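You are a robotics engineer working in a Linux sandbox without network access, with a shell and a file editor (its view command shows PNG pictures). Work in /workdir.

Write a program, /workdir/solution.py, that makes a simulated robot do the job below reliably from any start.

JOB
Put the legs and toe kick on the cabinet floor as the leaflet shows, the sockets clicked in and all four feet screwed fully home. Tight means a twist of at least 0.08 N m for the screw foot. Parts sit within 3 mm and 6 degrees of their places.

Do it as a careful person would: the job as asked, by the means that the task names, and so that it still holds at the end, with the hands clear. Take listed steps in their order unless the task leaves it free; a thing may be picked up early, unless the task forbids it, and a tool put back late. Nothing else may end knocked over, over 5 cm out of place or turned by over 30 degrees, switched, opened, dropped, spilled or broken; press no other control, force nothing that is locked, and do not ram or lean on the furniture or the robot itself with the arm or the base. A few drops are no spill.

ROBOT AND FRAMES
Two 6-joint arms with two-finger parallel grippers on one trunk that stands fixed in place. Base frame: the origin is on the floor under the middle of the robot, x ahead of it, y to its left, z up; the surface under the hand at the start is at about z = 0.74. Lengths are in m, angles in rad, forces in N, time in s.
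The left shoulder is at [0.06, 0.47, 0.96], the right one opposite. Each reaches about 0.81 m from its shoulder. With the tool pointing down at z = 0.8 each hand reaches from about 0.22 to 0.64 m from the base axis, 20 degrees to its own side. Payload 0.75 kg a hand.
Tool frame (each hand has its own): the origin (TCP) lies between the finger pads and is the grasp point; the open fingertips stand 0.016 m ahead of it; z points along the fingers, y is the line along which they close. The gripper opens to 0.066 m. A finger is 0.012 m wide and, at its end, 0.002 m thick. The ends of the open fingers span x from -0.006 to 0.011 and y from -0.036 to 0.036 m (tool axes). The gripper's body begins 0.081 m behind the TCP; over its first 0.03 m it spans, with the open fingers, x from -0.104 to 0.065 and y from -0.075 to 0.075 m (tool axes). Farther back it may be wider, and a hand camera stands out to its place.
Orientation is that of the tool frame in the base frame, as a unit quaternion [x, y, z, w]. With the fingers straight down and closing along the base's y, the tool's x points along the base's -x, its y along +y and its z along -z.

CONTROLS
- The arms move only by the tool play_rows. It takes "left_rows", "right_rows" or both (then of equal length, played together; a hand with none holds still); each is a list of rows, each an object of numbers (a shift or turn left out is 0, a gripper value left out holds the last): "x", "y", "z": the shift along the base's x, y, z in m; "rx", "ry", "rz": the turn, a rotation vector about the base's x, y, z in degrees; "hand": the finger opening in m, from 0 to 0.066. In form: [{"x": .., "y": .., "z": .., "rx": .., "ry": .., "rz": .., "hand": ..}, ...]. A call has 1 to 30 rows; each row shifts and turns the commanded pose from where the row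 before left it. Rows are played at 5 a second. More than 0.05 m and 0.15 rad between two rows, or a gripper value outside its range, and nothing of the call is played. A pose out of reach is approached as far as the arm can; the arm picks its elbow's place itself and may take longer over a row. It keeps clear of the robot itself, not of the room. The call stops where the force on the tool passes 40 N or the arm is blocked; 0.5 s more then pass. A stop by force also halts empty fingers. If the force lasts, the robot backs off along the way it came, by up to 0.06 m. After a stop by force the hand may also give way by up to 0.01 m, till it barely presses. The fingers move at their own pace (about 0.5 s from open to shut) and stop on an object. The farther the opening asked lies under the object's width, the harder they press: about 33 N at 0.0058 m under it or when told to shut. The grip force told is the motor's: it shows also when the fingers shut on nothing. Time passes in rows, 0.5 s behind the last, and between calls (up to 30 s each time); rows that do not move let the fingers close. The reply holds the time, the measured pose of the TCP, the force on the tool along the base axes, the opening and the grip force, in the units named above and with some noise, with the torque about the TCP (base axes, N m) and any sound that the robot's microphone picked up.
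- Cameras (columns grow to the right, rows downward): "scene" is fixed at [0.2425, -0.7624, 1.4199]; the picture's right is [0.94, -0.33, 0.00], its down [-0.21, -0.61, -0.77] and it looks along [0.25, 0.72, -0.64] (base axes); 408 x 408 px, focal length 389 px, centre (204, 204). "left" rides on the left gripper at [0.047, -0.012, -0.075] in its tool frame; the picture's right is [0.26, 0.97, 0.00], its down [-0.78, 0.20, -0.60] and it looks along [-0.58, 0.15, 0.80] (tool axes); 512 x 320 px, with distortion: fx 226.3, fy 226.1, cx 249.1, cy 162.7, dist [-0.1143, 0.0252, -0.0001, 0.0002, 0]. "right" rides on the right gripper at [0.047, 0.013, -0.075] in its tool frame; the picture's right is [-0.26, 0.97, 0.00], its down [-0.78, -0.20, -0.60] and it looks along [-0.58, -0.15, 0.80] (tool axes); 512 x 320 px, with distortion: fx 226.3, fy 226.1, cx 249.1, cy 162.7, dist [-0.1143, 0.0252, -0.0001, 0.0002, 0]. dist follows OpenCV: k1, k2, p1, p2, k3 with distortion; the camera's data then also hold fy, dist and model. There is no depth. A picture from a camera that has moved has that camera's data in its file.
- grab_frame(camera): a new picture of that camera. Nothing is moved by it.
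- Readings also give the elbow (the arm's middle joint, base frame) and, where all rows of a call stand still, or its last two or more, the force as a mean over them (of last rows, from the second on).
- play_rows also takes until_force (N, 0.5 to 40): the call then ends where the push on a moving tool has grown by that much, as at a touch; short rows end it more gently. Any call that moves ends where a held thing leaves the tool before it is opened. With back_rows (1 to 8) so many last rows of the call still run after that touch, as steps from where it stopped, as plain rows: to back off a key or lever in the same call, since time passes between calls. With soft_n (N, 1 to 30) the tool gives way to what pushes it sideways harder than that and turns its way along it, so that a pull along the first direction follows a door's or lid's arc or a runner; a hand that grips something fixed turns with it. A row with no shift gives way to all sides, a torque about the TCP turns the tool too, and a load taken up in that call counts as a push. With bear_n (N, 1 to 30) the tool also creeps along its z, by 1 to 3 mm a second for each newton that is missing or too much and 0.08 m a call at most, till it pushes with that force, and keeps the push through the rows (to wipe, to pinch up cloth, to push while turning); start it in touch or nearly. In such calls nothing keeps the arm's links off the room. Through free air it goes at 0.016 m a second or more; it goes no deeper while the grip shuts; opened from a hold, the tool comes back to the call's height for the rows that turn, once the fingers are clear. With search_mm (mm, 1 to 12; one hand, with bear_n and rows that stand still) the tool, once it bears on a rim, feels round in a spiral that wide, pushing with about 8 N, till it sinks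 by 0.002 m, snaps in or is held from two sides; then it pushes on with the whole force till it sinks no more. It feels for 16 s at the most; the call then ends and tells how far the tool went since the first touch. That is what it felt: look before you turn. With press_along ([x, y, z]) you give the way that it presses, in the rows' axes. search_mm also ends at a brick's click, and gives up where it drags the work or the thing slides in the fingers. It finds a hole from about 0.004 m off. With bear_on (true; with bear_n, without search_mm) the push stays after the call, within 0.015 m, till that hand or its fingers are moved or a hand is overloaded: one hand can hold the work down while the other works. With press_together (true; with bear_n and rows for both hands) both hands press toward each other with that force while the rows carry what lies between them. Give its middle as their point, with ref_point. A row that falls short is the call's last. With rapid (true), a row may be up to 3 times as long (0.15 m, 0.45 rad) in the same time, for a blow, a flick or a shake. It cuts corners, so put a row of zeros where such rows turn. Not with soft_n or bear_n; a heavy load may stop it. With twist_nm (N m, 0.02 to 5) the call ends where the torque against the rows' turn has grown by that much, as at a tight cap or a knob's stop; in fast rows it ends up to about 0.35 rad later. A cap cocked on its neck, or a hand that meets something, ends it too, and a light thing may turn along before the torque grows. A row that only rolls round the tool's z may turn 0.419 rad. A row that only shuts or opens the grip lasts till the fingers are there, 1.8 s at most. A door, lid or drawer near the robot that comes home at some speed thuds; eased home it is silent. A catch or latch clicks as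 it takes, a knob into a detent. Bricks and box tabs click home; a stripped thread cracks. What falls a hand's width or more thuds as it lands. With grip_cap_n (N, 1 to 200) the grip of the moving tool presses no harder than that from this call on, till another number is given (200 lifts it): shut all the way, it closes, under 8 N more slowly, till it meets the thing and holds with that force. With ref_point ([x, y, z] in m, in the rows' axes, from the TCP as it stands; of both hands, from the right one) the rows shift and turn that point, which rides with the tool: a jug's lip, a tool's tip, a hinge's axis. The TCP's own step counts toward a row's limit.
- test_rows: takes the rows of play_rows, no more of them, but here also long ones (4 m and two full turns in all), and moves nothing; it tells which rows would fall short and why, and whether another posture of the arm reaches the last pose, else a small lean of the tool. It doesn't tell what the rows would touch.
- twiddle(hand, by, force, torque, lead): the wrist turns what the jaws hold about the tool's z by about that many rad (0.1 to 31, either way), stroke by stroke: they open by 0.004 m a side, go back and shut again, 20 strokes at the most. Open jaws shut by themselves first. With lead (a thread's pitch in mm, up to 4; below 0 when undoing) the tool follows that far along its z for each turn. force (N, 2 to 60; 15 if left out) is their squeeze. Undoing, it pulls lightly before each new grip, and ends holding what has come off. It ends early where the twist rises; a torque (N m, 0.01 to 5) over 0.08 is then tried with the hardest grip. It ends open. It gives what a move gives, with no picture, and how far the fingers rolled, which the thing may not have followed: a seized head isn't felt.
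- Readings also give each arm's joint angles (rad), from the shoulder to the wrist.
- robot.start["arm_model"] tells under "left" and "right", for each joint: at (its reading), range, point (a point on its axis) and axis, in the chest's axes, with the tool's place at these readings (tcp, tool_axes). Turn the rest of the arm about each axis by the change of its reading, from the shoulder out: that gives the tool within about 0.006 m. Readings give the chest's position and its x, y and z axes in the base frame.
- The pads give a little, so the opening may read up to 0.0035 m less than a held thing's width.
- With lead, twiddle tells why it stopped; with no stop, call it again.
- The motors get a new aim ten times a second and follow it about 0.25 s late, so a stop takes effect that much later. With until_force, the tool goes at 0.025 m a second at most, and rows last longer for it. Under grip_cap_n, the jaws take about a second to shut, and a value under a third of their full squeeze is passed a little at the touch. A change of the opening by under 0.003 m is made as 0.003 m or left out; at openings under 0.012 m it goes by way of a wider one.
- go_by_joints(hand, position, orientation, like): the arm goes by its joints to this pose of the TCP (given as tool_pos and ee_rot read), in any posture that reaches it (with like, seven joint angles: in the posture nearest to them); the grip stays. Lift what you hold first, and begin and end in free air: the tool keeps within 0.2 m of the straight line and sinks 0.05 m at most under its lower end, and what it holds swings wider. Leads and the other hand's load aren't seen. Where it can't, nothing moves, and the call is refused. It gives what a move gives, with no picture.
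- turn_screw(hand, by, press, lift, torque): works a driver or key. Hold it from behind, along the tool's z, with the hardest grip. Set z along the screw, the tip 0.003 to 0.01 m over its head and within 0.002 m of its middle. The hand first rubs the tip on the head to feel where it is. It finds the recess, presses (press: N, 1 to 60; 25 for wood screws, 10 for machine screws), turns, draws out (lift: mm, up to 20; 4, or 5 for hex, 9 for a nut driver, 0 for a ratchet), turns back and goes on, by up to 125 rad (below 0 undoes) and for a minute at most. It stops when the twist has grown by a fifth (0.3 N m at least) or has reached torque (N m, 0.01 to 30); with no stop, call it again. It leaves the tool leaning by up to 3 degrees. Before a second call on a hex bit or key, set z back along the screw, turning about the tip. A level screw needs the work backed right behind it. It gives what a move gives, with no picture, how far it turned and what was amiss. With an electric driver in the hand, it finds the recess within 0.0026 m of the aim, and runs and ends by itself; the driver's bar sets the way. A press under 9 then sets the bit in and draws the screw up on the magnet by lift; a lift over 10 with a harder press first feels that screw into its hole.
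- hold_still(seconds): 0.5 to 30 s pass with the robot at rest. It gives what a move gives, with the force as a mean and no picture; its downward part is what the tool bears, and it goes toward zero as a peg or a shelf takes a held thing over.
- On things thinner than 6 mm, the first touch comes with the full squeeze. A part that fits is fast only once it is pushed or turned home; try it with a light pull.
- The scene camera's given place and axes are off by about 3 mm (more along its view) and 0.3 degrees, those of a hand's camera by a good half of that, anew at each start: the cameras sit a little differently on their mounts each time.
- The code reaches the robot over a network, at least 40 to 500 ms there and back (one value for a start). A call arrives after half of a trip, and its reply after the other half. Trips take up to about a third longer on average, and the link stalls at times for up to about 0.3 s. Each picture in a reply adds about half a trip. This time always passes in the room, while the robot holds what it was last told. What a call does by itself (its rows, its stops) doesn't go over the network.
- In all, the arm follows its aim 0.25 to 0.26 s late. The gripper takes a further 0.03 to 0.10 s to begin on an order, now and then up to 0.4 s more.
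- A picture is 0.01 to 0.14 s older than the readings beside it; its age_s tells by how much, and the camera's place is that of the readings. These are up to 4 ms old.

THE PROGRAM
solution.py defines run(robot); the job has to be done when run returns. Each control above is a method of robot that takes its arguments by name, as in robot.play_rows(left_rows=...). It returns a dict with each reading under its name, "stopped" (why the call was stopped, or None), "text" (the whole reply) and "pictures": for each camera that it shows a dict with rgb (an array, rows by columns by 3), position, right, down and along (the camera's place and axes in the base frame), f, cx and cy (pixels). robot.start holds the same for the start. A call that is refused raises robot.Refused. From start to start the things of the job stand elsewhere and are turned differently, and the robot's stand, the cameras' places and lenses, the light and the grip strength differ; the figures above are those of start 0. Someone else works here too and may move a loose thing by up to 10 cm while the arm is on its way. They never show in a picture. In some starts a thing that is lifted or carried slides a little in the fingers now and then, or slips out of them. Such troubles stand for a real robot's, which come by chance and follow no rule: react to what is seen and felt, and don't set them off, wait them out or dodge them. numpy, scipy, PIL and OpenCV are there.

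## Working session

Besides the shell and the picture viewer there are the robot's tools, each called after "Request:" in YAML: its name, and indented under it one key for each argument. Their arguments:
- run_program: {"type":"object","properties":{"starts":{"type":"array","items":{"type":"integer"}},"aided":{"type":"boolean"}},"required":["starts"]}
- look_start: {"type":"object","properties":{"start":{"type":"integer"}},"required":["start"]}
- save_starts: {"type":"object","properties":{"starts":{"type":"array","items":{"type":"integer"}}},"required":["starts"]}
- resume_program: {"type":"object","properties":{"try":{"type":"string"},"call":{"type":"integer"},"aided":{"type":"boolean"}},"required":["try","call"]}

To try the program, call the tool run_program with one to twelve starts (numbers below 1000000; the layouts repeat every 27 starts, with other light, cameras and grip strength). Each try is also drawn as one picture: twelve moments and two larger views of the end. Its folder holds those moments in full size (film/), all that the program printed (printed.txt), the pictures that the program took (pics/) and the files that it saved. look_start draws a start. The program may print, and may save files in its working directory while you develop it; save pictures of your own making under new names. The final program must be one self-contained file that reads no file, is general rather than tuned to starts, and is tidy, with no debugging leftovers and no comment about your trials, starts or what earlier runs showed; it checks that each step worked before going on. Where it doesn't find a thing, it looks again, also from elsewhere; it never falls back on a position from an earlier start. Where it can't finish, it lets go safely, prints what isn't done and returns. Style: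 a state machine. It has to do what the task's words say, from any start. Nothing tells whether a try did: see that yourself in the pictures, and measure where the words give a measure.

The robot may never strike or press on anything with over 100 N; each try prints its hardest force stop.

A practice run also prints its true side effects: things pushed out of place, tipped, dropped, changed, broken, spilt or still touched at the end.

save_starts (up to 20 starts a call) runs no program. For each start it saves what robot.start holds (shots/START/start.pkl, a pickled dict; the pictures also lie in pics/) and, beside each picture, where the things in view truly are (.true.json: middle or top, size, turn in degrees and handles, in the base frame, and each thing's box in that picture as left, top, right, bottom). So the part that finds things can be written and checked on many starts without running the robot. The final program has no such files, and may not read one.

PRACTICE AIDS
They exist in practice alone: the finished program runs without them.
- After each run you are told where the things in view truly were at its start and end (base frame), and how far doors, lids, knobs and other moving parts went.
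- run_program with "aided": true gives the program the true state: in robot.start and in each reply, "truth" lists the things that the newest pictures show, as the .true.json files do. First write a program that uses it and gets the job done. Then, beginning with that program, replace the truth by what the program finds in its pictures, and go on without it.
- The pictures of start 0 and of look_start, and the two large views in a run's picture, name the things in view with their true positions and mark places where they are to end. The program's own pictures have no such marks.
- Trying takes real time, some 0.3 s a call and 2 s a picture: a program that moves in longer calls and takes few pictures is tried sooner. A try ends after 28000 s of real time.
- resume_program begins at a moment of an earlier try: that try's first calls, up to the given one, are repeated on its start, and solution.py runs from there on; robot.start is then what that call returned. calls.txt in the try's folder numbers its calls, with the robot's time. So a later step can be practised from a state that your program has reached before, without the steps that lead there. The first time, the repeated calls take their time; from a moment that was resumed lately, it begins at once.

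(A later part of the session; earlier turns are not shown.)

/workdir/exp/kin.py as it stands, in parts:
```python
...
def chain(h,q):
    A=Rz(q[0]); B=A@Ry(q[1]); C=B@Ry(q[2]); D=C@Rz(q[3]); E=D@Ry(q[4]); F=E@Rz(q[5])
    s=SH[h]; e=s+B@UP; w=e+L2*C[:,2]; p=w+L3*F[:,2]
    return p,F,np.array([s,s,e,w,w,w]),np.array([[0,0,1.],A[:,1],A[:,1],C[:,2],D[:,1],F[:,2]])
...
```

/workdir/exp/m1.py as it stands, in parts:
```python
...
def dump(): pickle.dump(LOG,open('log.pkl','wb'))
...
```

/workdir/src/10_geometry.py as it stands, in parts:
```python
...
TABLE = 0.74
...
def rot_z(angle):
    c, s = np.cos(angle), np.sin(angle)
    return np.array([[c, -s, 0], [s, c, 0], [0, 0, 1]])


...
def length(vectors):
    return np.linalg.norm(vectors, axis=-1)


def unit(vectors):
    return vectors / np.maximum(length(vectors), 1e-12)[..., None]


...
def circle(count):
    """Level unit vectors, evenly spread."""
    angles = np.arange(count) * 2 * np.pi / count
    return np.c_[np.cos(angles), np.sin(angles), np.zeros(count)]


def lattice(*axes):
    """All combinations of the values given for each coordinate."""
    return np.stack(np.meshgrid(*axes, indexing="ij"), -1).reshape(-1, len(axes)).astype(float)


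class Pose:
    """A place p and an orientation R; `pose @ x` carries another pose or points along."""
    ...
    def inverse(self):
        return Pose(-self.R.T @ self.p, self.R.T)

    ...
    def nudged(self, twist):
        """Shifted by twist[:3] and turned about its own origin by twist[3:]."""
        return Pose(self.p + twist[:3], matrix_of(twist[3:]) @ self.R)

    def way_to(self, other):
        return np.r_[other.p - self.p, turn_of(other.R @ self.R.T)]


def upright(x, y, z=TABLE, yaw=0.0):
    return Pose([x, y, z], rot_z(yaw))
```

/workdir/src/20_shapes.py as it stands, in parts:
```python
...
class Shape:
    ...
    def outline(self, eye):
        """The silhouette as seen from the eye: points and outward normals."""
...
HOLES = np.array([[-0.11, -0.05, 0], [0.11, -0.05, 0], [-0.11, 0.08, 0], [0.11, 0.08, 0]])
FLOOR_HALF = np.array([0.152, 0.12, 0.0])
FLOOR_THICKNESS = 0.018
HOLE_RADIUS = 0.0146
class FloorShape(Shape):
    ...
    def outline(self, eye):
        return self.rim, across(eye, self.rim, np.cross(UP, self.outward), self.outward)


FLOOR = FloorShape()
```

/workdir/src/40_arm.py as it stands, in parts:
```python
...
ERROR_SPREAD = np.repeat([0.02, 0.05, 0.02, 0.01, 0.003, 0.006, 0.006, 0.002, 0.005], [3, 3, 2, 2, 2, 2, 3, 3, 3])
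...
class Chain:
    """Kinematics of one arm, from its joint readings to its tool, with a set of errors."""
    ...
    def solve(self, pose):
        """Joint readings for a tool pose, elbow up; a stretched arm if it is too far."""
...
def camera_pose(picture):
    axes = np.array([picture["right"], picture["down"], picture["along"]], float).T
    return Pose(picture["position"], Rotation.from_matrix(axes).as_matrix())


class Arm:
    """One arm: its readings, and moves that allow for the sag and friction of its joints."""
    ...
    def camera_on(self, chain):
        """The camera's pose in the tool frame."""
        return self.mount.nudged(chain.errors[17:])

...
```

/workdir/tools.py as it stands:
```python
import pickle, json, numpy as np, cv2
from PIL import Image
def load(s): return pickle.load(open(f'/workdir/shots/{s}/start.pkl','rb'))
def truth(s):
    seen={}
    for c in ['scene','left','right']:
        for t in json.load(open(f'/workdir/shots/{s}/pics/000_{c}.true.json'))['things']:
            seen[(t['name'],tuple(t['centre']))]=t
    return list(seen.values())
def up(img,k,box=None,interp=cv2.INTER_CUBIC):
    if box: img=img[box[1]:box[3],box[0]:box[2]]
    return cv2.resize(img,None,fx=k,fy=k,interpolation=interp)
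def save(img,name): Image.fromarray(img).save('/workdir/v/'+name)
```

Request:
run_program:
  starts: [0,1,2,3,4,5,6,7,8]
  aided: true

```text
start 0: the program ran to its end; ended at 111 s after 58 calls; force stops 0; side effects: none; picture: runs/020_start0/film.png
truly, at the start (base frame, m): cabinet floor middle [0.408, 0.037, 0.749], turned -101.0 degrees; cabinet leg middle [0.629, 0.429, 0.782], turned -72.0 degrees; cabinet leg middle [0.47, 0.452, 0.782], turned -34.0 degrees; cabinet leg middle [0.721, -0.28, 0.782], turned -111.0 degrees; cabinet leg middle [0.453, -0.429, 0.782], turned 62.0 degrees; toe kick middle [0.617, 0.027, 0.781], turned 88.0 degrees; leg socket middle [0.403, 0.329, 0.76], turned 139.0 degrees; leg socket middle [0.627, 0.292, 0.76], turned 30.0 degrees; leg socket middle [0.302, 0.388, 0.76], turned -102.0 degrees; leg socket middle [0.511, 0.27, 0.76], turned -166.0 degrees; screw foot middle [0.532, -0.268, 0.757], turned -169.0 degrees; screw foot middle [0.332, -0.361, 0.757], turned -41.0 degrees; screw foot middle [0.413, -0.222, 0.757], turned -118.0 degrees; screw foot middle [0.329, -0.244, 0.757], turned -93.0 degrees
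truly, at the end (base frame, m): cabinet floor middle [0.408, 0.037, 0.749], turned -101.0 degrees; cabinet leg middle [0.629, 0.429, 0.782], turned -72.0 degrees; cabinet leg middle [0.47, 0.452, 0.782], turned -34.0 degrees; cabinet leg middle [0.721, -0.28, 0.782], turned -111.0 degrees; cabinet leg middle [0.453, -0.429, 0.782], turned 62.0 degrees; toe kick middle [0.617, 0.027, 0.781], turned 88.0 degrees; leg socket middle [0.403, 0.329, 0.76], turned 139.0 degrees; leg socket middle [0.627, 0.292, 0.76], turned 30.0 degrees; leg socket middle [0.302, 0.388, 0.76], turned -102.0 degrees; leg socket middle [0.511, 0.27, 0.76], turned -166.0 degrees; screw foot middle [0.532, -0.268, 0.757], turned -169.0 degrees; screw foot middle [0.332, -0.361, 0.757], turned -41.0 degrees; screw foot middle [0.413, -0.222, 0.757], turned -118.0 degrees; screw foot middle [0.329, -0.244, 0.757], turned -93.0 degrees

start 1: the program ran to its end; ended at 91 s after 58 calls; force stops 0; side effects: none; picture: runs/020_start1/film.png
truly, at the start (base frame, m): cabinet floor middle [0.411, 0.032, 0.749], turned -94.0 degrees; cabinet leg middle [0.43, 0.315, 0.782], turned -47.0 degrees; cabinet leg middle [0.7, 0.186, 0.782], turned 9.0 degrees; cabinet leg middle [0.364, -0.226, 0.782], turned -89.0 degrees; cabinet leg middle [0.612, -0.189, 0.782], turned 178.0 degrees; toe kick middle [0.621, 0.02, 0.781], turned -90.0 degrees; leg socket middle [0.353, 0.32, 0.76], turned -18.0 degrees; leg socket middle [0.402, 0.449, 0.76], turned -118.0 degrees; leg socket middle [0.549, 0.245, 0.76], turned -70.0 degrees; leg socket middle [0.678, 0.31, 0.76], turned 173.0 degrees; screw foot middle [0.38, -0.36, 0.757], turned -117.0 degrees; screw foot middle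 [0.463, -0.224, 0.757], turned 177.0 degrees; screw foot middle [0.298, -0.313, 0.757], turned -62.0 degrees; screw foot middle [0.539, -0.234, 0.757], turned 169.0 degrees
truly, at the end (base frame, m): cabinet floor middle [0.411, 0.032, 0.749], turned -94.0 degrees; cabinet leg middle [0.43, 0.315, 0.782], turned -47.0 degrees; cabinet leg middle [0.7, 0.186, 0.782], turned 9.0 degrees; cabinet leg middle [0.364, -0.226, 0.782], turned -89.0 degrees; cabinet leg middle [0.612, -0.189, 0.782], turned 178.0 degrees; toe kick middle [0.621, 0.02, 0.781], turned -90.0 degrees; leg socket middle [0.353, 0.32, 0.76], turned -18.0 degrees; leg socket middle [0.402, 0.449, 0.76], turned -118.0 degrees; leg socket middle [0.549, 0.245, 0.76], turned -70.0 degrees; leg socket middle [0.678, 0.31, 0.76], turned 173.0 degrees; screw foot middle [0.38, -0.36, 0.757], turned -117.0 degrees; screw foot middle [0.463, -0.224, 0.757], turned 177.0 degrees; screw foot middle [0.298, -0.313, 0.757], turned -62.0 degrees; screw foot middle [0.539, -0.234, 0.757], turned 169.0 degrees

start 2: the program ran to its end; ended at 101 s after 58 calls; force stops 0; side effects: none; picture: runs/020_start2/film.png
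truly, at the start (base frame, m): cabinet floor middle [0.465, -0.06, 0.749], turned -93.0 degrees; cabinet leg middle [0.638, 0.159, 0.782], turned 177.0 degrees; cabinet leg middle [0.705, 0.171, 0.782], turned 70.0 degrees; cabinet leg middle [0.642, -0.373, 0.782], turned -80.0 degrees; cabinet leg middle [0.581, -0.427, 0.782], turned 30.0 degrees; toe kick middle [0.671, -0.13, 0.781], turned -90.0 degrees; leg socket middle [0.552, 0.34, 0.76], turned 172.0 degrees; leg socket middle [0.363, 0.185, 0.76], turned 145.0 degrees; leg socket middle [0.405, 0.309, 0.76], turned 110.0 degrees; leg socket middle [0.48, 0.213, 0.76], turned -179.0 degrees; screw foot middle [0.457, -0.454, 0.757], turned -130.0 degrees; screw foot middle [0.478, -0.3, 0.757], turned -82.0 degrees; screw foot middle [0.666, -0.523, 0.757], turned 162.0 degrees; screw foot middle [0.397, -0.279, 0.757], turned 174.0 degrees
truly, at the end (base frame, m): cabinet floor middle [0.465, -0.06, 0.749], turned -93.0 degrees; cabinet leg middle [0.638, 0.159, 0.782], turned 177.0 degrees; cabinet leg middle [0.705, 0.171, 0.782], turned 70.0 degrees; cabinet leg middle [0.642, -0.373, 0.782], turned -80.0 degrees; cabinet leg middle [0.581, -0.427, 0.782], turned 30.0 degrees; toe kick middle [0.671, -0.13, 0.781], turned -90.0 degrees; leg socket middle [0.552, 0.34, 0.76], turned 172.0 degrees; leg socket middle [0.363, 0.185, 0.76], turned 145.0 degrees; leg socket middle [0.405, 0.309, 0.76], turned 110.0 degrees; leg socket middle [0.48, 0.213, 0.76], turned -179.0 degrees; screw foot middle [0.457, -0.454, 0.757], turned -130.0 degrees; screw foot middle [0.478, -0.3, 0.757], turned -82.0 degrees; screw foot middle [0.666, -0.523, 0.757], turned 162.0 degrees; screw foot middle [0.397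, -0.279, 0.757], turned 174.0 degrees

start 3: the program ran to its end; ended at 105 s after 58 calls; force stops 0; side effects: none; picture: runs/020_start3/film.png
truly, at the start (base frame, m): cabinet floor middle [0.399, 0.023, 0.749], turned -89.0 degrees; cabinet leg middle [0.509, 0.34, 0.782], turned -134.0 degrees; cabinet leg middle [0.619, 0.395, 0.782], turned -179.0 degrees; cabinet leg middle [0.472, -0.265, 0.782], turned 87.0 degrees; cabinet leg middle [0.339, -0.303, 0.782], turned -152.0 degrees; toe kick middle [0.621, 0.02, 0.781], turned -90.0 degrees; leg socket middle [0.326, 0.276, 0.76], turned -72.0 degrees; leg socket middle [0.382, 0.38, 0.76], turned -32.0 degrees; leg socket middle [0.517, 0.239, 0.76], turned -107.0 degrees; leg socket middle [0.467, 0.447, 0.76], turned -93.0 degrees; screw foot middle [0.335, -0.207, 0.757], turned -104.0 degrees; screw foot middle [0.552, -0.348, 0.757], turned 103.0 degrees; screw foot middle [0.465, -0.2, 0.757], turned -75.0 degrees; screw foot middle [0.474, -0.349, 0.757], turned -52.0 degrees
truly, at the end (base frame, m): cabinet floor middle [0.399, 0.023, 0.749], turned -89.0 degrees; cabinet leg middle [0.509, 0.34, 0.782], turned -134.0 degrees; cabinet leg middle [0.619, 0.395, 0.782], turned -179.0 degrees; cabinet leg middle [0.472, -0.265, 0.782], turned 87.0 degrees; cabinet leg middle [0.339, -0.303, 0.782], turned -152.0 degrees; toe kick middle [0.621, 0.02, 0.781], turned -90.0 degrees; leg socket middle [0.326, 0.276, 0.76], turned -72.0 degrees; leg socket middle [0.382, 0.38, 0.76], turned -32.0 degrees; leg socket middle [0.517, 0.239, 0.76], turned -107.0 degrees; leg socket middle [0.467, 0.447, 0.76], turned -93.0 degrees; screw foot middle [0.335, -0.207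, 0.757], turned -104.0 degrees; screw foot middle [0.552, -0.348, 0.757], turned 103.0 degrees; screw foot middle [0.465, -0.2, 0.757], turned -75.0 degrees; screw foot middle [0.474, -0.349, 0.757], turned -52.0 degrees

start 4: the program ran to its end; ended at 98 s after 58 calls; force stops 0; side effects: none; picture: runs/020_start4/film.png
truly, at the start (base frame, m): cabinet floor middle [0.411, -0.057, 0.749], turned 4.0 degrees; cabinet leg middle [0.471, 0.178, 0.782], turned -131.0 degrees; cabinet leg middle [0.484, 0.243, 0.782], turned -170.0 degrees; cabinet leg middle [0.344, -0.248, 0.782], turned 98.0 degrees; cabinet leg middle [0.689, -0.353, 0.782], turned 166.0 degrees; toe kick middle [0.629, -0.038, 0.781], turned 92.0 degrees; leg socket middle [0.62, 0.177, 0.76], turned 66.0 degrees; leg socket middle [0.368, 0.321, 0.76], turned -92.0 degrees; leg socket middle [0.587, 0.421, 0.76], turned 137.0 degrees; leg socket middle [0.341, 0.226, 0.76], turned 145.0 degrees; screw foot middle [0.46, -0.286, 0.757], turned 143.0 degrees; screw foot middle [0.282, -0.38, 0.757], turned -111.0 degrees; screw foot middle [0.592, -0.441, 0.757], turned 141.0 degrees; screw foot middle [0.388, -0.416, 0.757], turned 73.0 degrees
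truly, at the end (base frame, m): cabinet floor middle [0.411, -0.057, 0.749], turned 4.0 degrees; cabinet leg middle [0.471, 0.178, 0.782], turned -131.0 degrees; cabinet leg middle [0.484, 0.243, 0.782], turned -170.0 degrees; cabinet leg middle [0.344, -0.248, 0.782], turned 98.0 degrees; cabinet leg middle [0.689, -0.353, 0.782], turned 166.0 degrees; toe kick middle [0.629, -0.038, 0.781], turned 92.0 degrees; leg socket middle [0.62, 0.177, 0.76], turned 66.0 degrees; leg socket middle [0.368, 0.321, 0.76], turned -92.0 degrees; leg socket middle [0.587, 0.421, 0.76], turned 137.0 degrees; leg socket middle [0.341, 0.226, 0.76], turned 145.0 degrees; screw foot middle [0.46, -0.286, 0.757], turned 143.0 degrees; screw foot middle [0.282, -0.38, 0.757], turned -111.0 degrees; screw foot middle [0.592, -0.441, 0.757], turned 141.0 degrees; screw foot middle [0.388, -0.416, 0.757], turned 73.0 degrees

start 5: the program ran to its end; ended at 92 s after 58 calls; force stops 0; side effects: none; picture: runs/020_start5/film.png
truly, at the start (base frame, m): cabinet floor middle [0.417, -0.014, 0.749], turned -86.0 degrees; cabinet leg middle [0.422, 0.308, 0.782], turned 30.0 degrees; cabinet leg middle [0.542, 0.266, 0.782], turned 139.0 degrees; cabinet leg middle [0.447, -0.251, 0.782], turned 45.0 degrees; cabinet leg middle [0.538, -0.222, 0.782], turned 164.0 degrees; toe kick middle [0.621, 0.02, 0.781], turned -90.0 degrees; leg socket middle [0.618, 0.293, 0.76], turned -111.0 degrees; leg socket middle [0.408, 0.395, 0.76], turned -91.0 degrees; leg socket middle [0.578, 0.446, 0.76], turned -56.0 degrees; leg socket middle [0.459, 0.222, 0.76], turned 122.0 degrees; screw foot middle [0.642, -0.258, 0.757], turned 109.0 degrees; screw foot middle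 [0.617, -0.341, 0.757], turned -69.0 degrees; screw foot middle [0.36, -0.319, 0.757], turned 20.0 degrees; screw foot middle [0.35, -0.237, 0.757], turned 18.0 degrees
truly, at the end (base frame, m): cabinet floor middle [0.417, -0.014, 0.749], turned -86.0 degrees; cabinet leg middle [0.422, 0.308, 0.782], turned 30.0 degrees; cabinet leg middle [0.542, 0.266, 0.782], turned 139.0 degrees; cabinet leg middle [0.447, -0.251, 0.782], turned 45.0 degrees; cabinet leg middle [0.538, -0.222, 0.782], turned 164.0 degrees; toe kick middle [0.621, 0.02, 0.781], turned -90.0 degrees; leg socket middle [0.618, 0.293, 0.76], turned -111.0 degrees; leg socket middle [0.408, 0.395, 0.76], turned -91.0 degrees; leg socket middle [0.578, 0.446, 0.76], turned -56.0 degrees; leg socket middle [0.459, 0.222, 0.76], turned 122.0 degrees; screw foot middle [0.642, -0.258, 0.757], turned 109.0 degrees; screw foot middle [0.617, -0.341, 0.757], turned -69.0 degrees; screw foot middle [0.36, -0.319, 0.757], turned 20.0 degrees; screw foot middle [0.35, -0.237, 0.757], turned 18.0 degrees

start 6: the program ran to its end; ended at 92 s after 58 calls; force stops 0; side effects: none; picture: runs/020_start6/film.png
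truly, at the start (base frame, m): cabinet floor middle [0.41, -0.066, 0.749], turned -89.0 degrees; cabinet leg middle [0.591, 0.113, 0.782], turned 110.0 degrees; cabinet leg middle [0.659, 0.175, 0.782], turned 112.0 degrees; cabinet leg middle [0.296, -0.392, 0.782], turned -22.0 degrees; cabinet leg middle [0.383, -0.325, 0.782], turned 174.0 degrees; toe kick middle [0.621, -0.08, 0.781], turned -90.0 degrees; leg socket middle [0.588, 0.229, 0.76], turned -6.0 degrees; leg socket middle [0.578, 0.321, 0.76], turned -8.0 degrees; leg socket middle [0.462, 0.192, 0.76], turned -12.0 degrees; leg socket middle [0.353, 0.277, 0.76], turned -31.0 degrees; screw foot middle [0.646, -0.366, 0.757], turned -143.0 degrees; screw foot middle [0.527, -0.294, 0.757], turned 63.0 degrees; screw foot middle [0.375, -0.523, 0.757], turned 131.0 degrees; screw foot middle [0.518, -0.374, 0.757], turned 96.0 degrees
truly, at the end (base frame, m): cabinet floor middle [0.41, -0.066, 0.749], turned -89.0 degrees; cabinet leg middle [0.591, 0.113, 0.782], turned 110.0 degrees; cabinet leg middle [0.296, -0.392, 0.782], turned -22.0 degrees; cabinet leg middle [0.383, -0.325, 0.782], turned 174.0 degrees; toe kick middle [0.621, -0.08, 0.781], turned -90.0 degrees; leg socket middle [0.588, 0.229, 0.76], turned -6.0 degrees; leg socket middle [0.578, 0.321, 0.76], turned -8.0 degrees; leg socket middle [0.462, 0.192, 0.76], turned -12.0 degrees; leg socket middle [0.353, 0.277, 0.76], turned -31.0 degrees; screw foot middle [0.646, -0.366, 0.757], turned -143.0 degrees; screw foot middle [0.527, -0.294, 0.757], turned 63.0 degrees; screw foot middle [0.375, -0.523, 0.757], turned 131.0 degrees; screw foot middle [0.518, -0.374, 0.757], turned 96.0 degrees

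start 7: the program ran to its end; ended at 105 s after 58 calls; force stops 0; side effects: none; picture: runs/020_start7/film.png
truly, at the start (base frame, m): cabinet floor middle [0.421, -0.152, 0.749], turned -87.0 degrees; cabinet leg middle [0.509, 0.063, 0.782], turned -147.0 degrees; cabinet leg middle [0.419, 0.076, 0.782], turned -40.0 degrees; cabinet leg middle [0.621, -0.412, 0.782], turned 51.0 degrees; cabinet leg middle [0.397, -0.418, 0.782], turned -146.0 degrees; toe kick middle [0.621, -0.13, 0.781], turned -90.0 degrees; leg socket middle [0.322, 0.095, 0.76], turned -63.0 degrees; leg socket middle [0.624, 0.233, 0.76], turned -178.0 degrees; leg socket middle [0.369, 0.226, 0.76], turned 102.0 degrees; leg socket middle [0.281, 0.227, 0.76], turned 97.0 degrees; screw foot middle [0.325, -0.383, 0.757], turned 105.0 degrees; screw foot middle [0.641, -0.336, 0.757], turned 97.0 degrees; screw foot middle [0.556, -0.377, 0.757], turned -86.0 degrees; screw foot middle [0.511, -0.52, 0.757], turned -107.0 degrees
truly, at the end (base frame, m): cabinet floor middle [0.421, -0.152, 0.749], turned -87.0 degrees; cabinet leg middle [0.509, 0.063, 0.782], turned -147.0 degrees; cabinet leg middle [0.419, 0.076, 0.782], turned -40.0 degrees; cabinet leg middle [0.621, -0.412, 0.782], turned 51.0 degrees; cabinet leg middle [0.397, -0.418, 0.782], turned -146.0 degrees; toe kick middle [0.621, -0.13, 0.781], turned -90.0 degrees; leg socket middle [0.322, 0.095, 0.76], turned -63.0 degrees; leg socket middle [0.624, 0.233, 0.76], turned -178.0 degrees; leg socket middle [0.369, 0.226, 0.76], turned 102.0 degrees; leg socket middle [0.281, 0.227, 0.76], turned 97.0 degrees; screw foot middle [0.325, -0.383, 0.757], turned 105.0 degrees; screw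 foot middle [0.641, -0.336, 0.757], turned 97.0 degrees; screw foot middle [0.556, -0.377, 0.757], turned -86.0 degrees; screw foot middle [0.511, -0.52, 0.757], turned -107.0 degrees

start 8: the program ran to its end; ended at 88 s after 58 calls; force stops 0; side effects: none; picture: runs/020_start8/film.png
truly, at the start (base frame, m): cabinet floor middle [0.462, 0.031, 0.749], turned -90.0 degrees; cabinet leg middle [0.621, 0.372, 0.782], turned 48.0 degrees; cabinet leg middle [0.56, 0.278, 0.782], turned -21.0 degrees; cabinet leg middle [0.486, -0.169, 0.782], turned -6.0 degrees; cabinet leg middle [0.616, -0.248, 0.782], turned 30.0 degrees; toe kick middle [0.662, 0.107, 0.781], turned 98.0 degrees; leg socket middle [0.386, 0.252, 0.76], turned 137.0 degrees; leg socket middle [0.496, 0.45, 0.76], turned -112.0 degrees; leg socket middle [0.479, 0.258, 0.76], turned -76.0 degrees; leg socket middle [0.396, 0.407, 0.76], turned -13.0 degrees; screw foot middle [0.418, -0.178, 0.757], turned -24.0 degrees; screw foot middle [0.474, -0.284, 0.757], turned -75.0 degrees; screw foot middle [0.36, -0.277, 0.757], turned -105.0 degrees; screw foot middle [0.584, -0.423, 0.757], turned 61.0 degrees
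truly, at the end (base frame, m): cabinet floor middle [0.462, 0.031, 0.749], turned -90.0 degrees; cabinet leg middle [0.621, 0.372, 0.782], turned 48.0 degrees; cabinet leg middle [0.56, 0.278, 0.782], turned -21.0 degrees; cabinet leg middle [0.486, -0.169, 0.782], turned -6.0 degrees; cabinet leg middle [0.616, -0.248, 0.782], turned 30.0 degrees; toe kick middle [0.662, 0.107, 0.781], turned 98.0 degrees; leg socket middle [0.386, 0.252, 0.76], turned 137.0 degrees; leg socket middle [0.496, 0.45, 0.76], turned -112.0 degrees; leg socket middle [0.479, 0.258, 0.76], turned -76.0 degrees; leg socket middle [0.396, 0.407, 0.76], turned -13.0 degrees; screw foot middle [0.418, -0.178, 0.757], turned -24.0 degrees; screw foot middle [0.474, -0.284, 0.757], turned -75.0 degrees; screw foot middle [0.36, -0.277, 0.757], turned -105.0 degrees; screw foot middle [0.584, -0.423, 0.757], turned 61.0 degrees
```

```bash
ls /workdir/runs
```

```text
003_start2
004_start0
005_start0
005_start7
005_start9
006_start0
007_start0
008_start0
009_start0
010_start0
011_start0
012_start0
013_start0
014_start0
015_start0
016_start0
017_start0
018_start7
019_start0
020_start0
020_start1
020_start2
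020_start3
020_start4
020_start5
020_start6
020_start7
020_start8
```

```bash
cd /workdir; python - <<'E'
from tools import *
D=pickle.load(open('runs/020_start4/survey.pkl','rb'))
ims=[cv2.resize(p[1]['rgb'],(384,240),interpolation=cv2.INTER_AREA) for p in D['pics']]
ims=ims[:13]+ims[21:]+[cv2.resize(D['scene']['pictures']['scene']['rgb'],(384,240))]*2
save(np.vstack([np.hstack(ims[i:i+5]) for i in range(0,20,5)]),'a.png')
E
```

```text
(no output)
```

View /workdir/v/a.png

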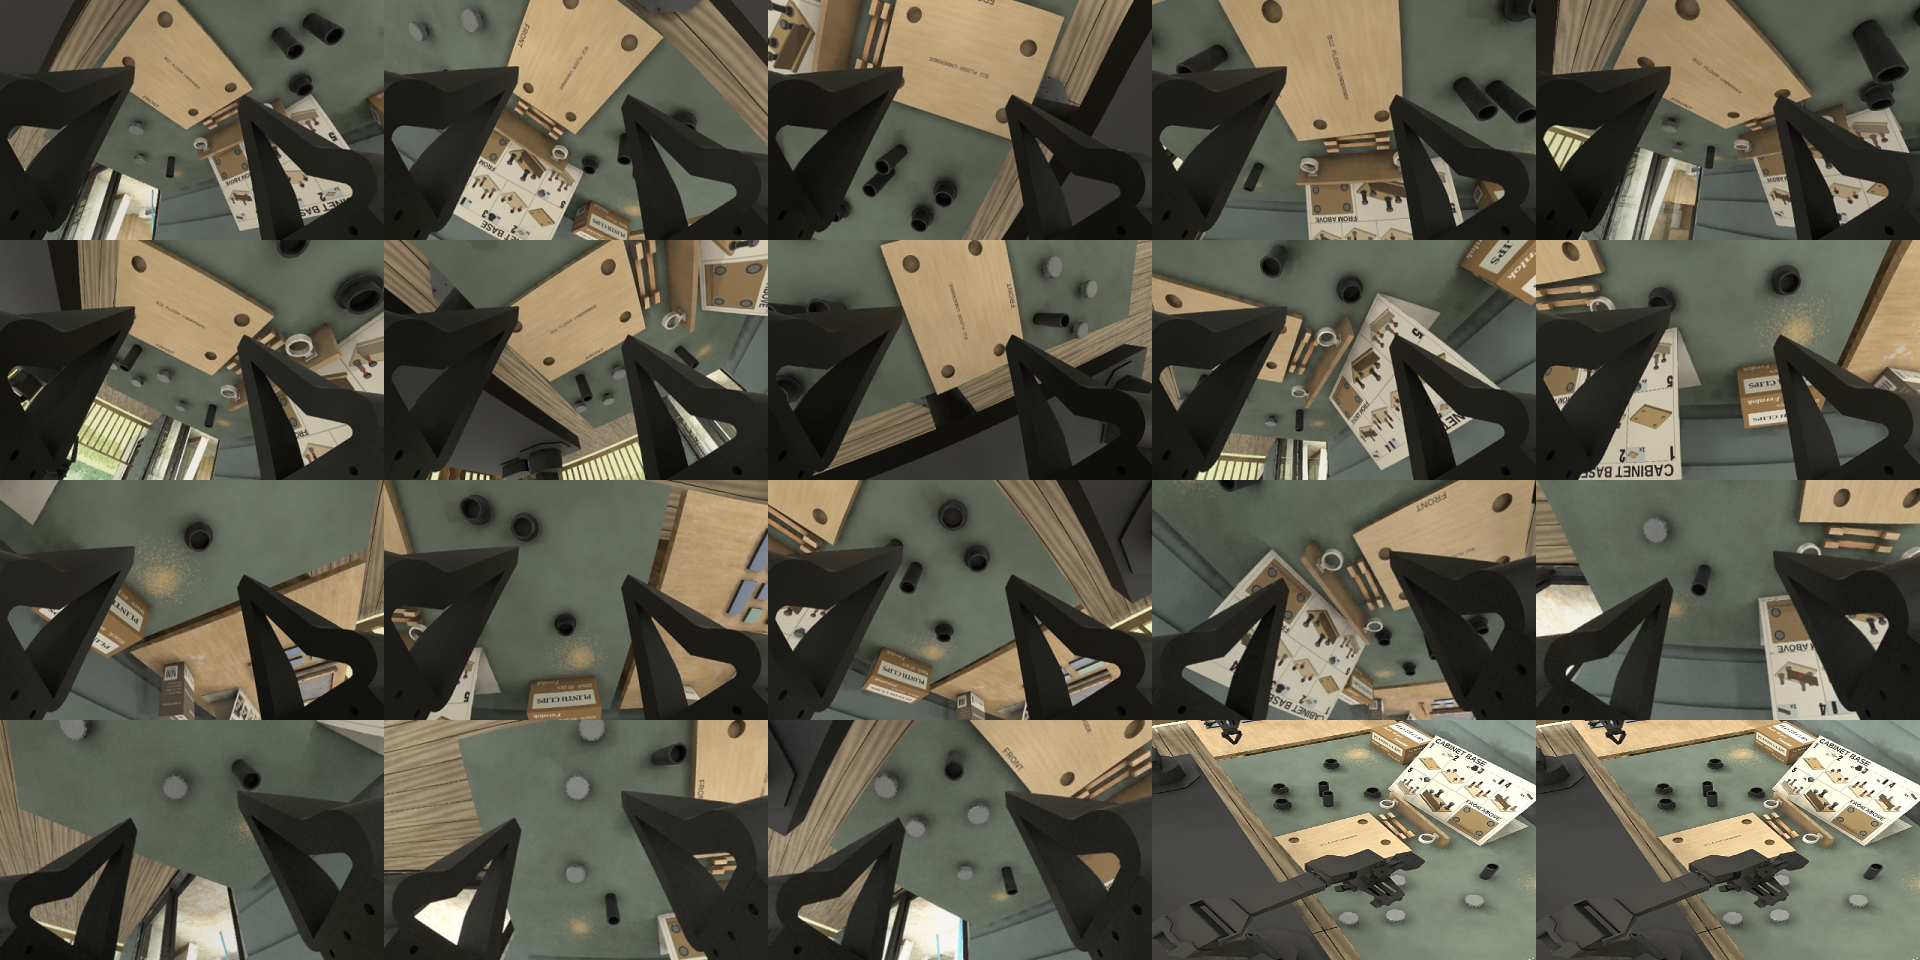

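```bash
cd /workdir; cat > src/50_vision.py <<'E'
# ---------------------------------------------------------------- seeing

# Corners of a finger's blade and knuckle: along the tool's x, outward from the pad, along z.
FINGER_HULLS = (np.vstack([lattice([-0.0065, 0.0065], [0.0005, 0.0027], [0.0175]),
                           lattice([-0.021, 0.021], [0.002, 0.021], [-0.045])]),
                np.vstack([lattice([-0.027, 0.027], [0.002, 0.024], [-0.046]),
                           lattice([-0.027], [0.002, 0.024], [-0.09]), lattice([0.027], [0.002, 0.024], [-0.07])]))
MAT_SPOTS = lattice(np.arange(0.27, 0.75, 0.012), np.arange(-0.56, 0.56, 0.012), [TABLE])
FREE_TWISTS = np.eye(6)
LEVEL_TWISTS = FREE_TWISTS[[0, 1, 5]]


class Thing:
    """A shape at a pose."""

    def __init__(self, shape, pose):
        self.shape, self.pose = shape, pose

    def distance(self, points):
        return self.shape.distance(self.pose.inverse @ points)


def ramp(value, low, high):
    return np.clip((value - low) / (high - low), 0, 1)


def sample(image, pixels):
    """Values of an image between its pixels; NaN outside of it."""
    where = np.clip(pixels, -9, 9999).astype(np.float32).reshape(-1, 1, 2)
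    parts = [cv2.remap(image, where[i:i + 30000], None, cv2.INTER_LINEAR, borderValue=(np.nan,) * 4)
             for i in range(0, len(where), 30000)]
    return np.concatenate(parts or [np.zeros(0)]).reshape(pixels.shape[:-1] + image.shape[2:])


class View:
    """A hand camera's picture, its colours taken relative to those of the table's mat."""

    def __init__(self, arm, picture):
        self.arm = arm
        self.q = arm.ideal.solve(camera_pose(picture) @ arm.mount.inverse)
        self.focal = np.array([picture["f"], picture["fy"]])
        self.centre = np.array([picture["cx"], picture["cy"]]) - 0.5
        self.distortion = picture["dist"][:2]
        self.colour = cv2.GaussianBlur(picture["rgb"].astype(np.float32), (0, 0), 0.7)
        self.update()
        self.fingers = np.zeros(self.colour.shape[:2], np.uint8)
        for sign, hull in product((-1, 1), FINGER_HULLS):
            self.paint(self.fingers, self.tool @ ((hull + [0, arm.opening / 2, 0]) * [1, sign, 1]))
        self.colour /= self.mat_colour()

    def update(self):
        self.tool = self.arm.chain.pose(self.q)
        self.pose = self.tool @ self.arm.camera_on(self.arm.chain)

    def mat_colour(self):
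        spots = sample(self.hiding(self.colour), self.pixels(MAT_SPOTS))
        spots = spots[~np.isnan(spots[:, 0])]
        spots = spots[spots[:, 1] > 0.35 * np.percentile(spots[:, 1], 85)]
        redness = spots[:, 0] / spots[:, 1]
        return np.median(spots[redness < np.percentile(redness, 8) + 0.05], 0)

    def bent(self, flat):
        square = (flat ** 2).sum(-1, keepdims=True)
        return flat * (1 + self.distortion[0] * square + self.distortion[1] * square ** 2) * self.focal + self.centre

    def flat(self, points):
        local = self.pose.inverse @ points
        return local[..., :2] / np.maximum(local[..., 2:], 1e-3)

    def pixels(self, points):
        return self.bent(self.flat(points))

    def paint(self, mask, points):
        """Fill in the convex hull of some points."""
        points = points[(points - self.pose.p) @ self.pose.R[:, 2] > 0.004]
        if len(points) > 2:
            hull = cv2.convexHull(self.flat(points).astype(np.float32))[:, 0]
            rim = np.linspace(hull, np.roll(hull, -1, 0), 12, axis=1).reshape(-1, 2)
            cv2.fillPoly(mask, [np.clip(self.bent(rim), -5000, 5000).round().astype(np.int32)], 1)

    def hiding(self, image, things=()):
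        """The image with NaN where the fingers or these things are."""
        mask = self.fingers.copy()
        for thing in things:
            for piece in thing.shape.pieces:
                self.paint(mask, thing.pose @ piece.skin)
        image = image.astype(np.float32)
        image[cv2.dilate(mask, np.ones((7, 7), np.uint8)) > 0] = np.nan
        return image


def find_edges(view, image, points, normals, reach):
    """Search across predicted edge points for the steepest outward fall of an image.

    Returns the offsets in pixels, how sure each one is (0 to 1, NaN if hidden) and pixels per metre.
    """
    pixels = view.pixels(points)
    direction = (view.pixels(points + 1e-4 * normals) - pixels) / 1e-4
    offsets = np.arange(-reach - 1, reach + 1.1, 0.5)
    profile = sample(image, pixels[:, None] + offsets[:, None] * unit(direction)[:, None])
    fall, offsets = profile[:, :-2] - profile[:, 2:], offsets[1:-1]
    if fall.ndim == 3:
        fall = length(fall)
    hidden = np.isnan(fall[:, len(offsets) // 2])
    peaks = (fall[:, 1:-1] >= fall[:, :-2]) & (fall[:, 1:-1] > fall[:, 2:])
    merit = np.where(peaks, fall[:, 1:-1], 0) * np.exp(-0.5 * (offsets[1:-1] / reach) ** 2)
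    rows, best = np.arange(len(points)), merit.argmax(1)
    before, peak, after = (np.nan_to_num(fall[rows, best + i]) for i in range(3))
    found = offsets[best + 1] + np.clip(0.25 * (before - after) / np.minimum(before - 2 * peak + after, -1e-9), -1, 1)
    sure = ramp(peak, 0.015, 0.06) * peaks[rows, best]
    return found, np.where(hidden, np.nan, sure), np.maximum(length(direction), 1)


class Fit:
    """Moves a shape along some twists until its outline lies on the edges in the pictures.

    pose is the result, information its inverse covariance from the pictures alone, count the
    number of outline points that were found and share their part of all that were in sight.
    """

    def __init__(self, shape, pose, views, images, twists, spread, reaches):
        self.pose, moved, prior = pose, np.zeros(len(twists)), np.diag(1 / np.square(spread))
        for reach in reaches:
            slopes, offsets, sure = self.measure(shape, views, images, reach)
            slopes, weights, step = slopes @ twists.T, sure, 0 * moved
            for width in max(reach / 4, 0.4) * np.array([3, 2, 1, 1]):
                weights = sure / (width ** 2 + (offsets - slopes @ step) ** 2)
                self.information = slopes.T @ (slopes * weights[:, None])
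                step = np.linalg.solve(self.information + prior, slopes.T @ (weights * offsets) - prior @ moved)
            self.pose, moved = self.pose.nudged(step @ twists), moved + step
        self.count = sure[abs(offsets - slopes @ step) < 1].sum()
        self.share = self.count / max(len(sure), 1)

    def measure(self, shape, views, images, reach):
        found = []
        for view, image in zip(views, images):
            points, normals = shape.outline(self.pose.inverse @ view.pose.p)
            points, normals = self.pose @ points, normals @ self.pose.R.T
            offsets, sure, scale = find_edges(view, image, points, normals, reach)
            slopes = np.c_[normals, np.cross(points - self.pose.p, normals)] * scale[:, None]
            found.append(np.c_[slopes, offsets, sure][~np.isnan(sure)])
        found = np.vstack(found)
        return found[:, :6], found[:, 6], found[:, 7]


def mean_seen(values, least=1):
    """Mean over the first axis of the values that are not NaN; NaN if there are too few."""
    seen = (~np.isnan(values)).sum(0)
    return np.where(seen >= least, np.nansum(values, 0) / np.maximum(seen, 1), np.nan)


def woodiness(colour):
    return ramp(colour[..., 0], 1.5, 1.8) * ramp(colour[..., 0] / (colour[..., 2] + 0.01), 1.15, 1.3)


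def spot_floor(views):
    """Rough pose of the floor, by matching its shape to the wood seen from above."""
    cell = 0.004
    xs, ys = np.arange(0.1, 0.8, cell), np.arange(-0.5, 0.5, cell)
    spots = lattice(xs, ys, [TABLE + FLOOR_THICKNESS])
    wood = mean_seen(np.array([sample(v.hiding(woodiness(v.colour)), v.pixels(spots)) for v in views]))
    wood = np.nan_to_num(2 * wood - 1).reshape(len(xs), len(ys)).astype(np.float32)
    near = lattice(*[np.arange(-54, 55) * cell] * 2, [0])
    best = (-np.inf, None)
    for yaw in np.radians(np.arange(0, 360, 3)):
        local = near @ rot_z(yaw)
        beyond = (abs(local) - FLOOR_HALF)[:, :2].max(1)
        pattern = np.select([length(local[:, None] - HOLES).min(1) < HOLE_RADIUS, beyond < -0.02, beyond < 0, beyond < 0.02],
                            [-1, 0.3, 1, -1]).reshape(109, 109)
        score = cv2.filter2D(wood, -1, pattern.astype(np.float32), borderType=cv2.BORDER_CONSTANT)
        if score.max() > best[0]:
            best = (score.max(), upright(*spots[score.argmax(), :2], yaw=yaw))
    return best[1]


def fit_floor(view, guess, others=(), spread=(0.01, 0.03), reaches=(12, 8, 5, 3, 2, 2)):
    """The floor's pose as it appears to one camera, which also takes up that arm's errors."""
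    image = view.hiding(np.minimum(view.colour[..., 0], 3), others)
    return Fit(FLOOR, guess, [view], [image], FREE_TWISTS, np.repeat(spread, 3), reaches)


def calibrate(arms, sightings, floor):
    """Give the arms the errors that best explain (view, floor fit) pairs; returns the floor's pose."""
    jitter = np.diag(np.repeat([0.0003, 0.0012], 3) ** 2)
    records = [(view, view.pose.inverse @ fit.pose,
                np.linalg.cholesky(np.linalg.inv(4 * np.linalg.inv(fit.information) + jitter)).T) for view, fit in sightings]

    def unpack(values):
        errors = values[3:].reshape(len(arms), -1) * ERROR_SPREAD
        return floor.nudged(0.01 * values[:3] @ LEVEL_TWISTS), {a: Chain(a.side, e) for a, e in zip(arms, errors)}

    def misfit(values):
        pose, chains = unpack(values)
        misses = [weight @ pose.way_to(chains[v.arm].pose(v.q) @ v.arm.camera_on(chains[v.arm]) @ seen)
                  for v, seen, weight in records]
        return np.r_[values[3:], np.concatenate([miss / (1 + miss @ miss / 50) ** 0.25 for miss in misses])]

    start = np.concatenate([np.zeros(3)] + [arm.chain.errors / ERROR_SPREAD for arm in arms])
    floor, chains = unpack(least_squares(misfit, start, diff_step=None, ftol=1e-4, max_nfev=8).x)
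    for arm in arms:
        arm.chain = chains[arm]
    return floor


E
cat > off.py <<'E'
import glob,sys,time,os
from tools import *
np.set_printoptions(precision=1,suppress=True,linewidth=190)
exec(compile(''.join(open(f).read() for f in sorted(glob.glob('/workdir/src/[1-5]*.py'))),'src','exec'))
def draw(v,items,g=.6):
    im=(255*np.clip(v.colour/2.6,0,1)**g).astype(np.uint8); im=up(im,2)
    for sh,po in items:
        P,N=sh.outline(po.inverse@v.pose.p)
        for u in v.pixels(po@P):
            if abs(u).max()<2000: cv2.circle(im,tuple(np.round((u*2+.5)*4).astype(int).tolist()),4,(255,0,0),-1,cv2.LINE_AA,2)
    return im
def grid(ims,n,k=1):
    ims=list(ims)
    while len(ims)%n: ims.append(ims[0]*0)
    im=np.vstack([np.hstack(ims[i:i+n]) for i in range(0,len(ims),n)]); save(cv2.resize(im,None,fx=k,fy=k,interpolation=cv2.INTER_AREA) if k!=1 else im,'a.png')
E
cat > exp/c1.py <<'E'
from off import *
out={}
for d in sorted(glob.glob('runs/02*/survey.pkl')):
    s=int(d.split('start')[1].split('/')[0]); D=pickle.load(open(d,'rb')); t0=time.time()
    class R: start=D['start']
    arms={n:Arm(R,n) for n in('left','right')}; S=[]; floor=None; V=[]; sh=[]
    for i,(n,pic,q,T) in enumerate(D['pics']):
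        a=arms[n]; v=View(a,pic); V.append(v)
        if i%13<8:
            g=spot_floor([v]) if i%13==0 else floor
            f=fit_floor(v,g); sh.append((round(f.share,2),int(f.count)))
            if f.share>.6 and f.count>40:
                S.append((v,f)); S0=[(w,ff) for w,ff in S]
                floor=calibrate(list(arms.values()),S,g if floor is None else floor)
    ft=[t for t in D['start']['truth'] if t['name']=='cabinet floor'][0]
    for v in V: v.update()
    res=np.array([floor.way_to(fit_floor(v,floor,reaches=(4,2,2)).pose) for v,f in S])*1e3
    print(s,'%.1fs'%(time.time()-t0),(floor.p[:2]-ft['centre'][:2])*1e3,round(np.degrees(floor.yaw)-ft['yaw'],1),'res',res.std(0),'min share',min(sh),min(c for _,c in sh))
    T={}
    for t in D['start']['truth']+D['scene']['truth']+[t for p in D['pics'] for t in p[3]]: T[t['name'],tuple(t['centre'])]=t
    out[s]=dict(errors={n:a.chain.errors for n,a in arms.items()},floor=(floor.p,floor.R),truth=list(T.values()),file=d)
pickle.dump(out,open('exp/surveys.pkl','wb'))
E
python -m exp.c1
```

```text
0 4.4s [ 0.5 -1.7] -0.4 res [0.1 0.1 0.1 0.8 1.5 0.7] min share (np.float64(0.99), 217) 196
1 4.5s [5.4 1.6] 1.0 res [0.1 0.1 0.3 1.4 1.5 0.8] min share (np.float64(0.95), 303) 227
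2 4.2s [-0.3 -2.5] -0.8 res [0.2 0.1 0.3 1.2 2.  0.5] min share (np.float64(0.98), 279) 207
3 4.3s [-0.4  2. ] 0.0 res [0.1 0.1 0.2 0.9 1.6 0.4] min share (np.float64(0.99), 234) 223
4 4.2s [-1.  -2.3] -0.6 res [0.2 0.1 0.2 1.5 1.1 0.7] min share (np.float64(0.96), 297) 215
5 4.4s [6.4 3. ] -0.0 res [0.1 0.1 0.3 1.3 1.5 0.4] min share (np.float64(0.98), 238) 205
6 4.3s [2.6 4.5] 0.2 res [0.1 0.2 0.3 1.5 1.8 1. ] min share (np.float64(0.99), 280) 218
7 4.2s [-5.3 -0.9] 0.3 res [0.1 0.1 0.2 1.4 1.8 0.6] min share (np.float64(0.98), 232) 197
8 4.3s [-4.5 -1.9] -0.5 res [0.4 0.3 0.2 1.5 2.3 0.8] min share (np.float64(0.97), 299) 202
```

```bash
cd /workdir; cat >> off.py <<'E'
def survey(s):
    o=pickle.load(open('/workdir/exp/surveys.pkl','rb'))[s]; D=pickle.load(open('/workdir/'+o['file'],'rb'))
    class R: start=D['start']
    arms={n:Arm(R,n) for n in('left','right')}
    for n,a in arms.items(): a.chain=Chain(a.side,o['errors'][n])
    V=[View(arms[n],pic) for n,pic,q,T in D['pics']]; floor=Pose(*o['floor'])
    tp=lambda t:upright(*t['centre'][:2],yaw=np.radians(t['yaw']))
    G=floor@tp([t for t in o['truth'] if t['name']=='cabinet floor'][0]).inverse
    return V,floor,[(t['name'],G@tp(t)) for t in o['truth']]
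E
cat > exp/c2.py <<'E'
from off import *
np.set_printoptions(precision=2)
ims=[]
for s in range(9):
    V,floor,T=survey(s)
    xs,ys=np.arange(.85,.15,-.002),np.arange(.65,-.65,-.002); P=lattice(xs,ys,[.745])
    A=np.array([sample(v.hiding(v.colour),v.pixels(P)) for v in V]); ims.append((255*np.clip(np.nan_to_num(np.nanmedian(A,0))/2.6,0,1)**.7).astype(np.uint8).reshape(len(xs),len(ys),3))
    pts={'cabinet leg':[[0,0,.04]],'leg socket':circle(8)*.02+[0,0,.015],'screw foot':circle(8)*.012+[0,0,.034],'toe kick':[[x,-.026,.06] for x in(-.14,-.05,0,.05,.14)],'cabinet floor':[[x,y,.018] for x in(-.06,0,.06) for y in(-.06,.06)]}
    line=''
    for n,p in pts.items():
        Q=np.vstack([po@p for m,po in T if m==n]); c=np.vstack([sample(v.hiding(v.colour),v.pixels(Q)) for v in V]); c=c[~np.isnan(c[:,0])]
        f=np.c_[c[:,1],c[:,0]/c[:,1],c[:,2]/c[:,1]]
        line+=' %s G%s R/G%s B/G%s\n'%(n[-6:],*[np.percentile(f[:,i],[10,50,90]) for i in range(3)])
    if s in(0,2,4,7): print(s,'\n'+line)
grid(ims,3)
E
python -m exp.c2 2>&1 | grep -v Warn
```

```text
0 
 et leg G[0.3  0.35 0.41] R/G[1.04 1.06 1.1 ] B/G[1.06 1.09 1.13]
 socket G[0.13 0.3  0.41] R/G[1.04 1.09 1.14] B/G[1.01 1.09 1.14]
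 w foot G[1.12 1.19 1.31] R/G[1.06 1.08 1.09] B/G[1.1  1.12 1.13]
 e kick G[0.83 0.88 0.96] R/G[1.26 1.3  1.33] B/G[0.81 0.82 0.85]
  floor G[1.55 1.63 1.71] R/G[1.23 1.24 1.25] B/G[0.86 0.88 0.89]

2 
 et leg G[0.31 0.39 0.45] R/G[1.03 1.06 1.08] B/G[1.08 1.1  1.13]
 socket G[0.1  0.28 0.44] R/G[1.02 1.07 1.11] B/G[1.04 1.09 1.13]
 w foot G[1.1  1.22 1.31] R/G[1.06 1.07 1.08] B/G[1.09 1.11 1.12]
 e kick G[1.06 1.1  1.17] R/G[1.28 1.3  1.32] B/G[0.84 0.84 0.86]
  floor G[1.56 1.64 1.71] R/G[1.23 1.24 1.25] B/G[0.86 0.88 0.89]

4 
 et leg G[0.29 0.34 0.41] R/G[1.05 1.08 1.13] B/G[1.02 1.07 1.1 ]
 socket G[0.17 0.28 0.42] R/G[1.05 1.08 1.12] B/G[1.01 1.08 1.12]
 w foot G[1.13 1.18 1.27] R/G[1.07 1.08 1.08] B/G[1.1  1.12 1.12]
 e kick G[0.83 0.88 0.97] R/G[1.28 1.31 1.33] B/G[0.81 0.82 0.84]
  floor G[1.53 1.61 1.72] R/G[1.24 1.24 1.26] B/G[0.87 0.89 0.9 ]

7 
 et leg G[0.29 0.35 0.41] R/G[1.05 1.08 1.13] B/G[1.03 1.07 1.11]
 socket G[0.12 0.28 0.45] R/G[1.02 1.08 1.13] B/G[1.05 1.1  1.17]
 w foot G[1.14 1.24 1.32] R/G[1.07 1.08 1.09] B/G[1.08 1.11 1.12]
 e kick G[0.97 1.06 1.17] R/G[1.3  1.32 1.35] B/G[0.81 0.82 0.85]
  floor G[1.52 1.63 1.74] R/G[1.24 1.25 1.26] B/G[0.86 0.88 0.89]
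```

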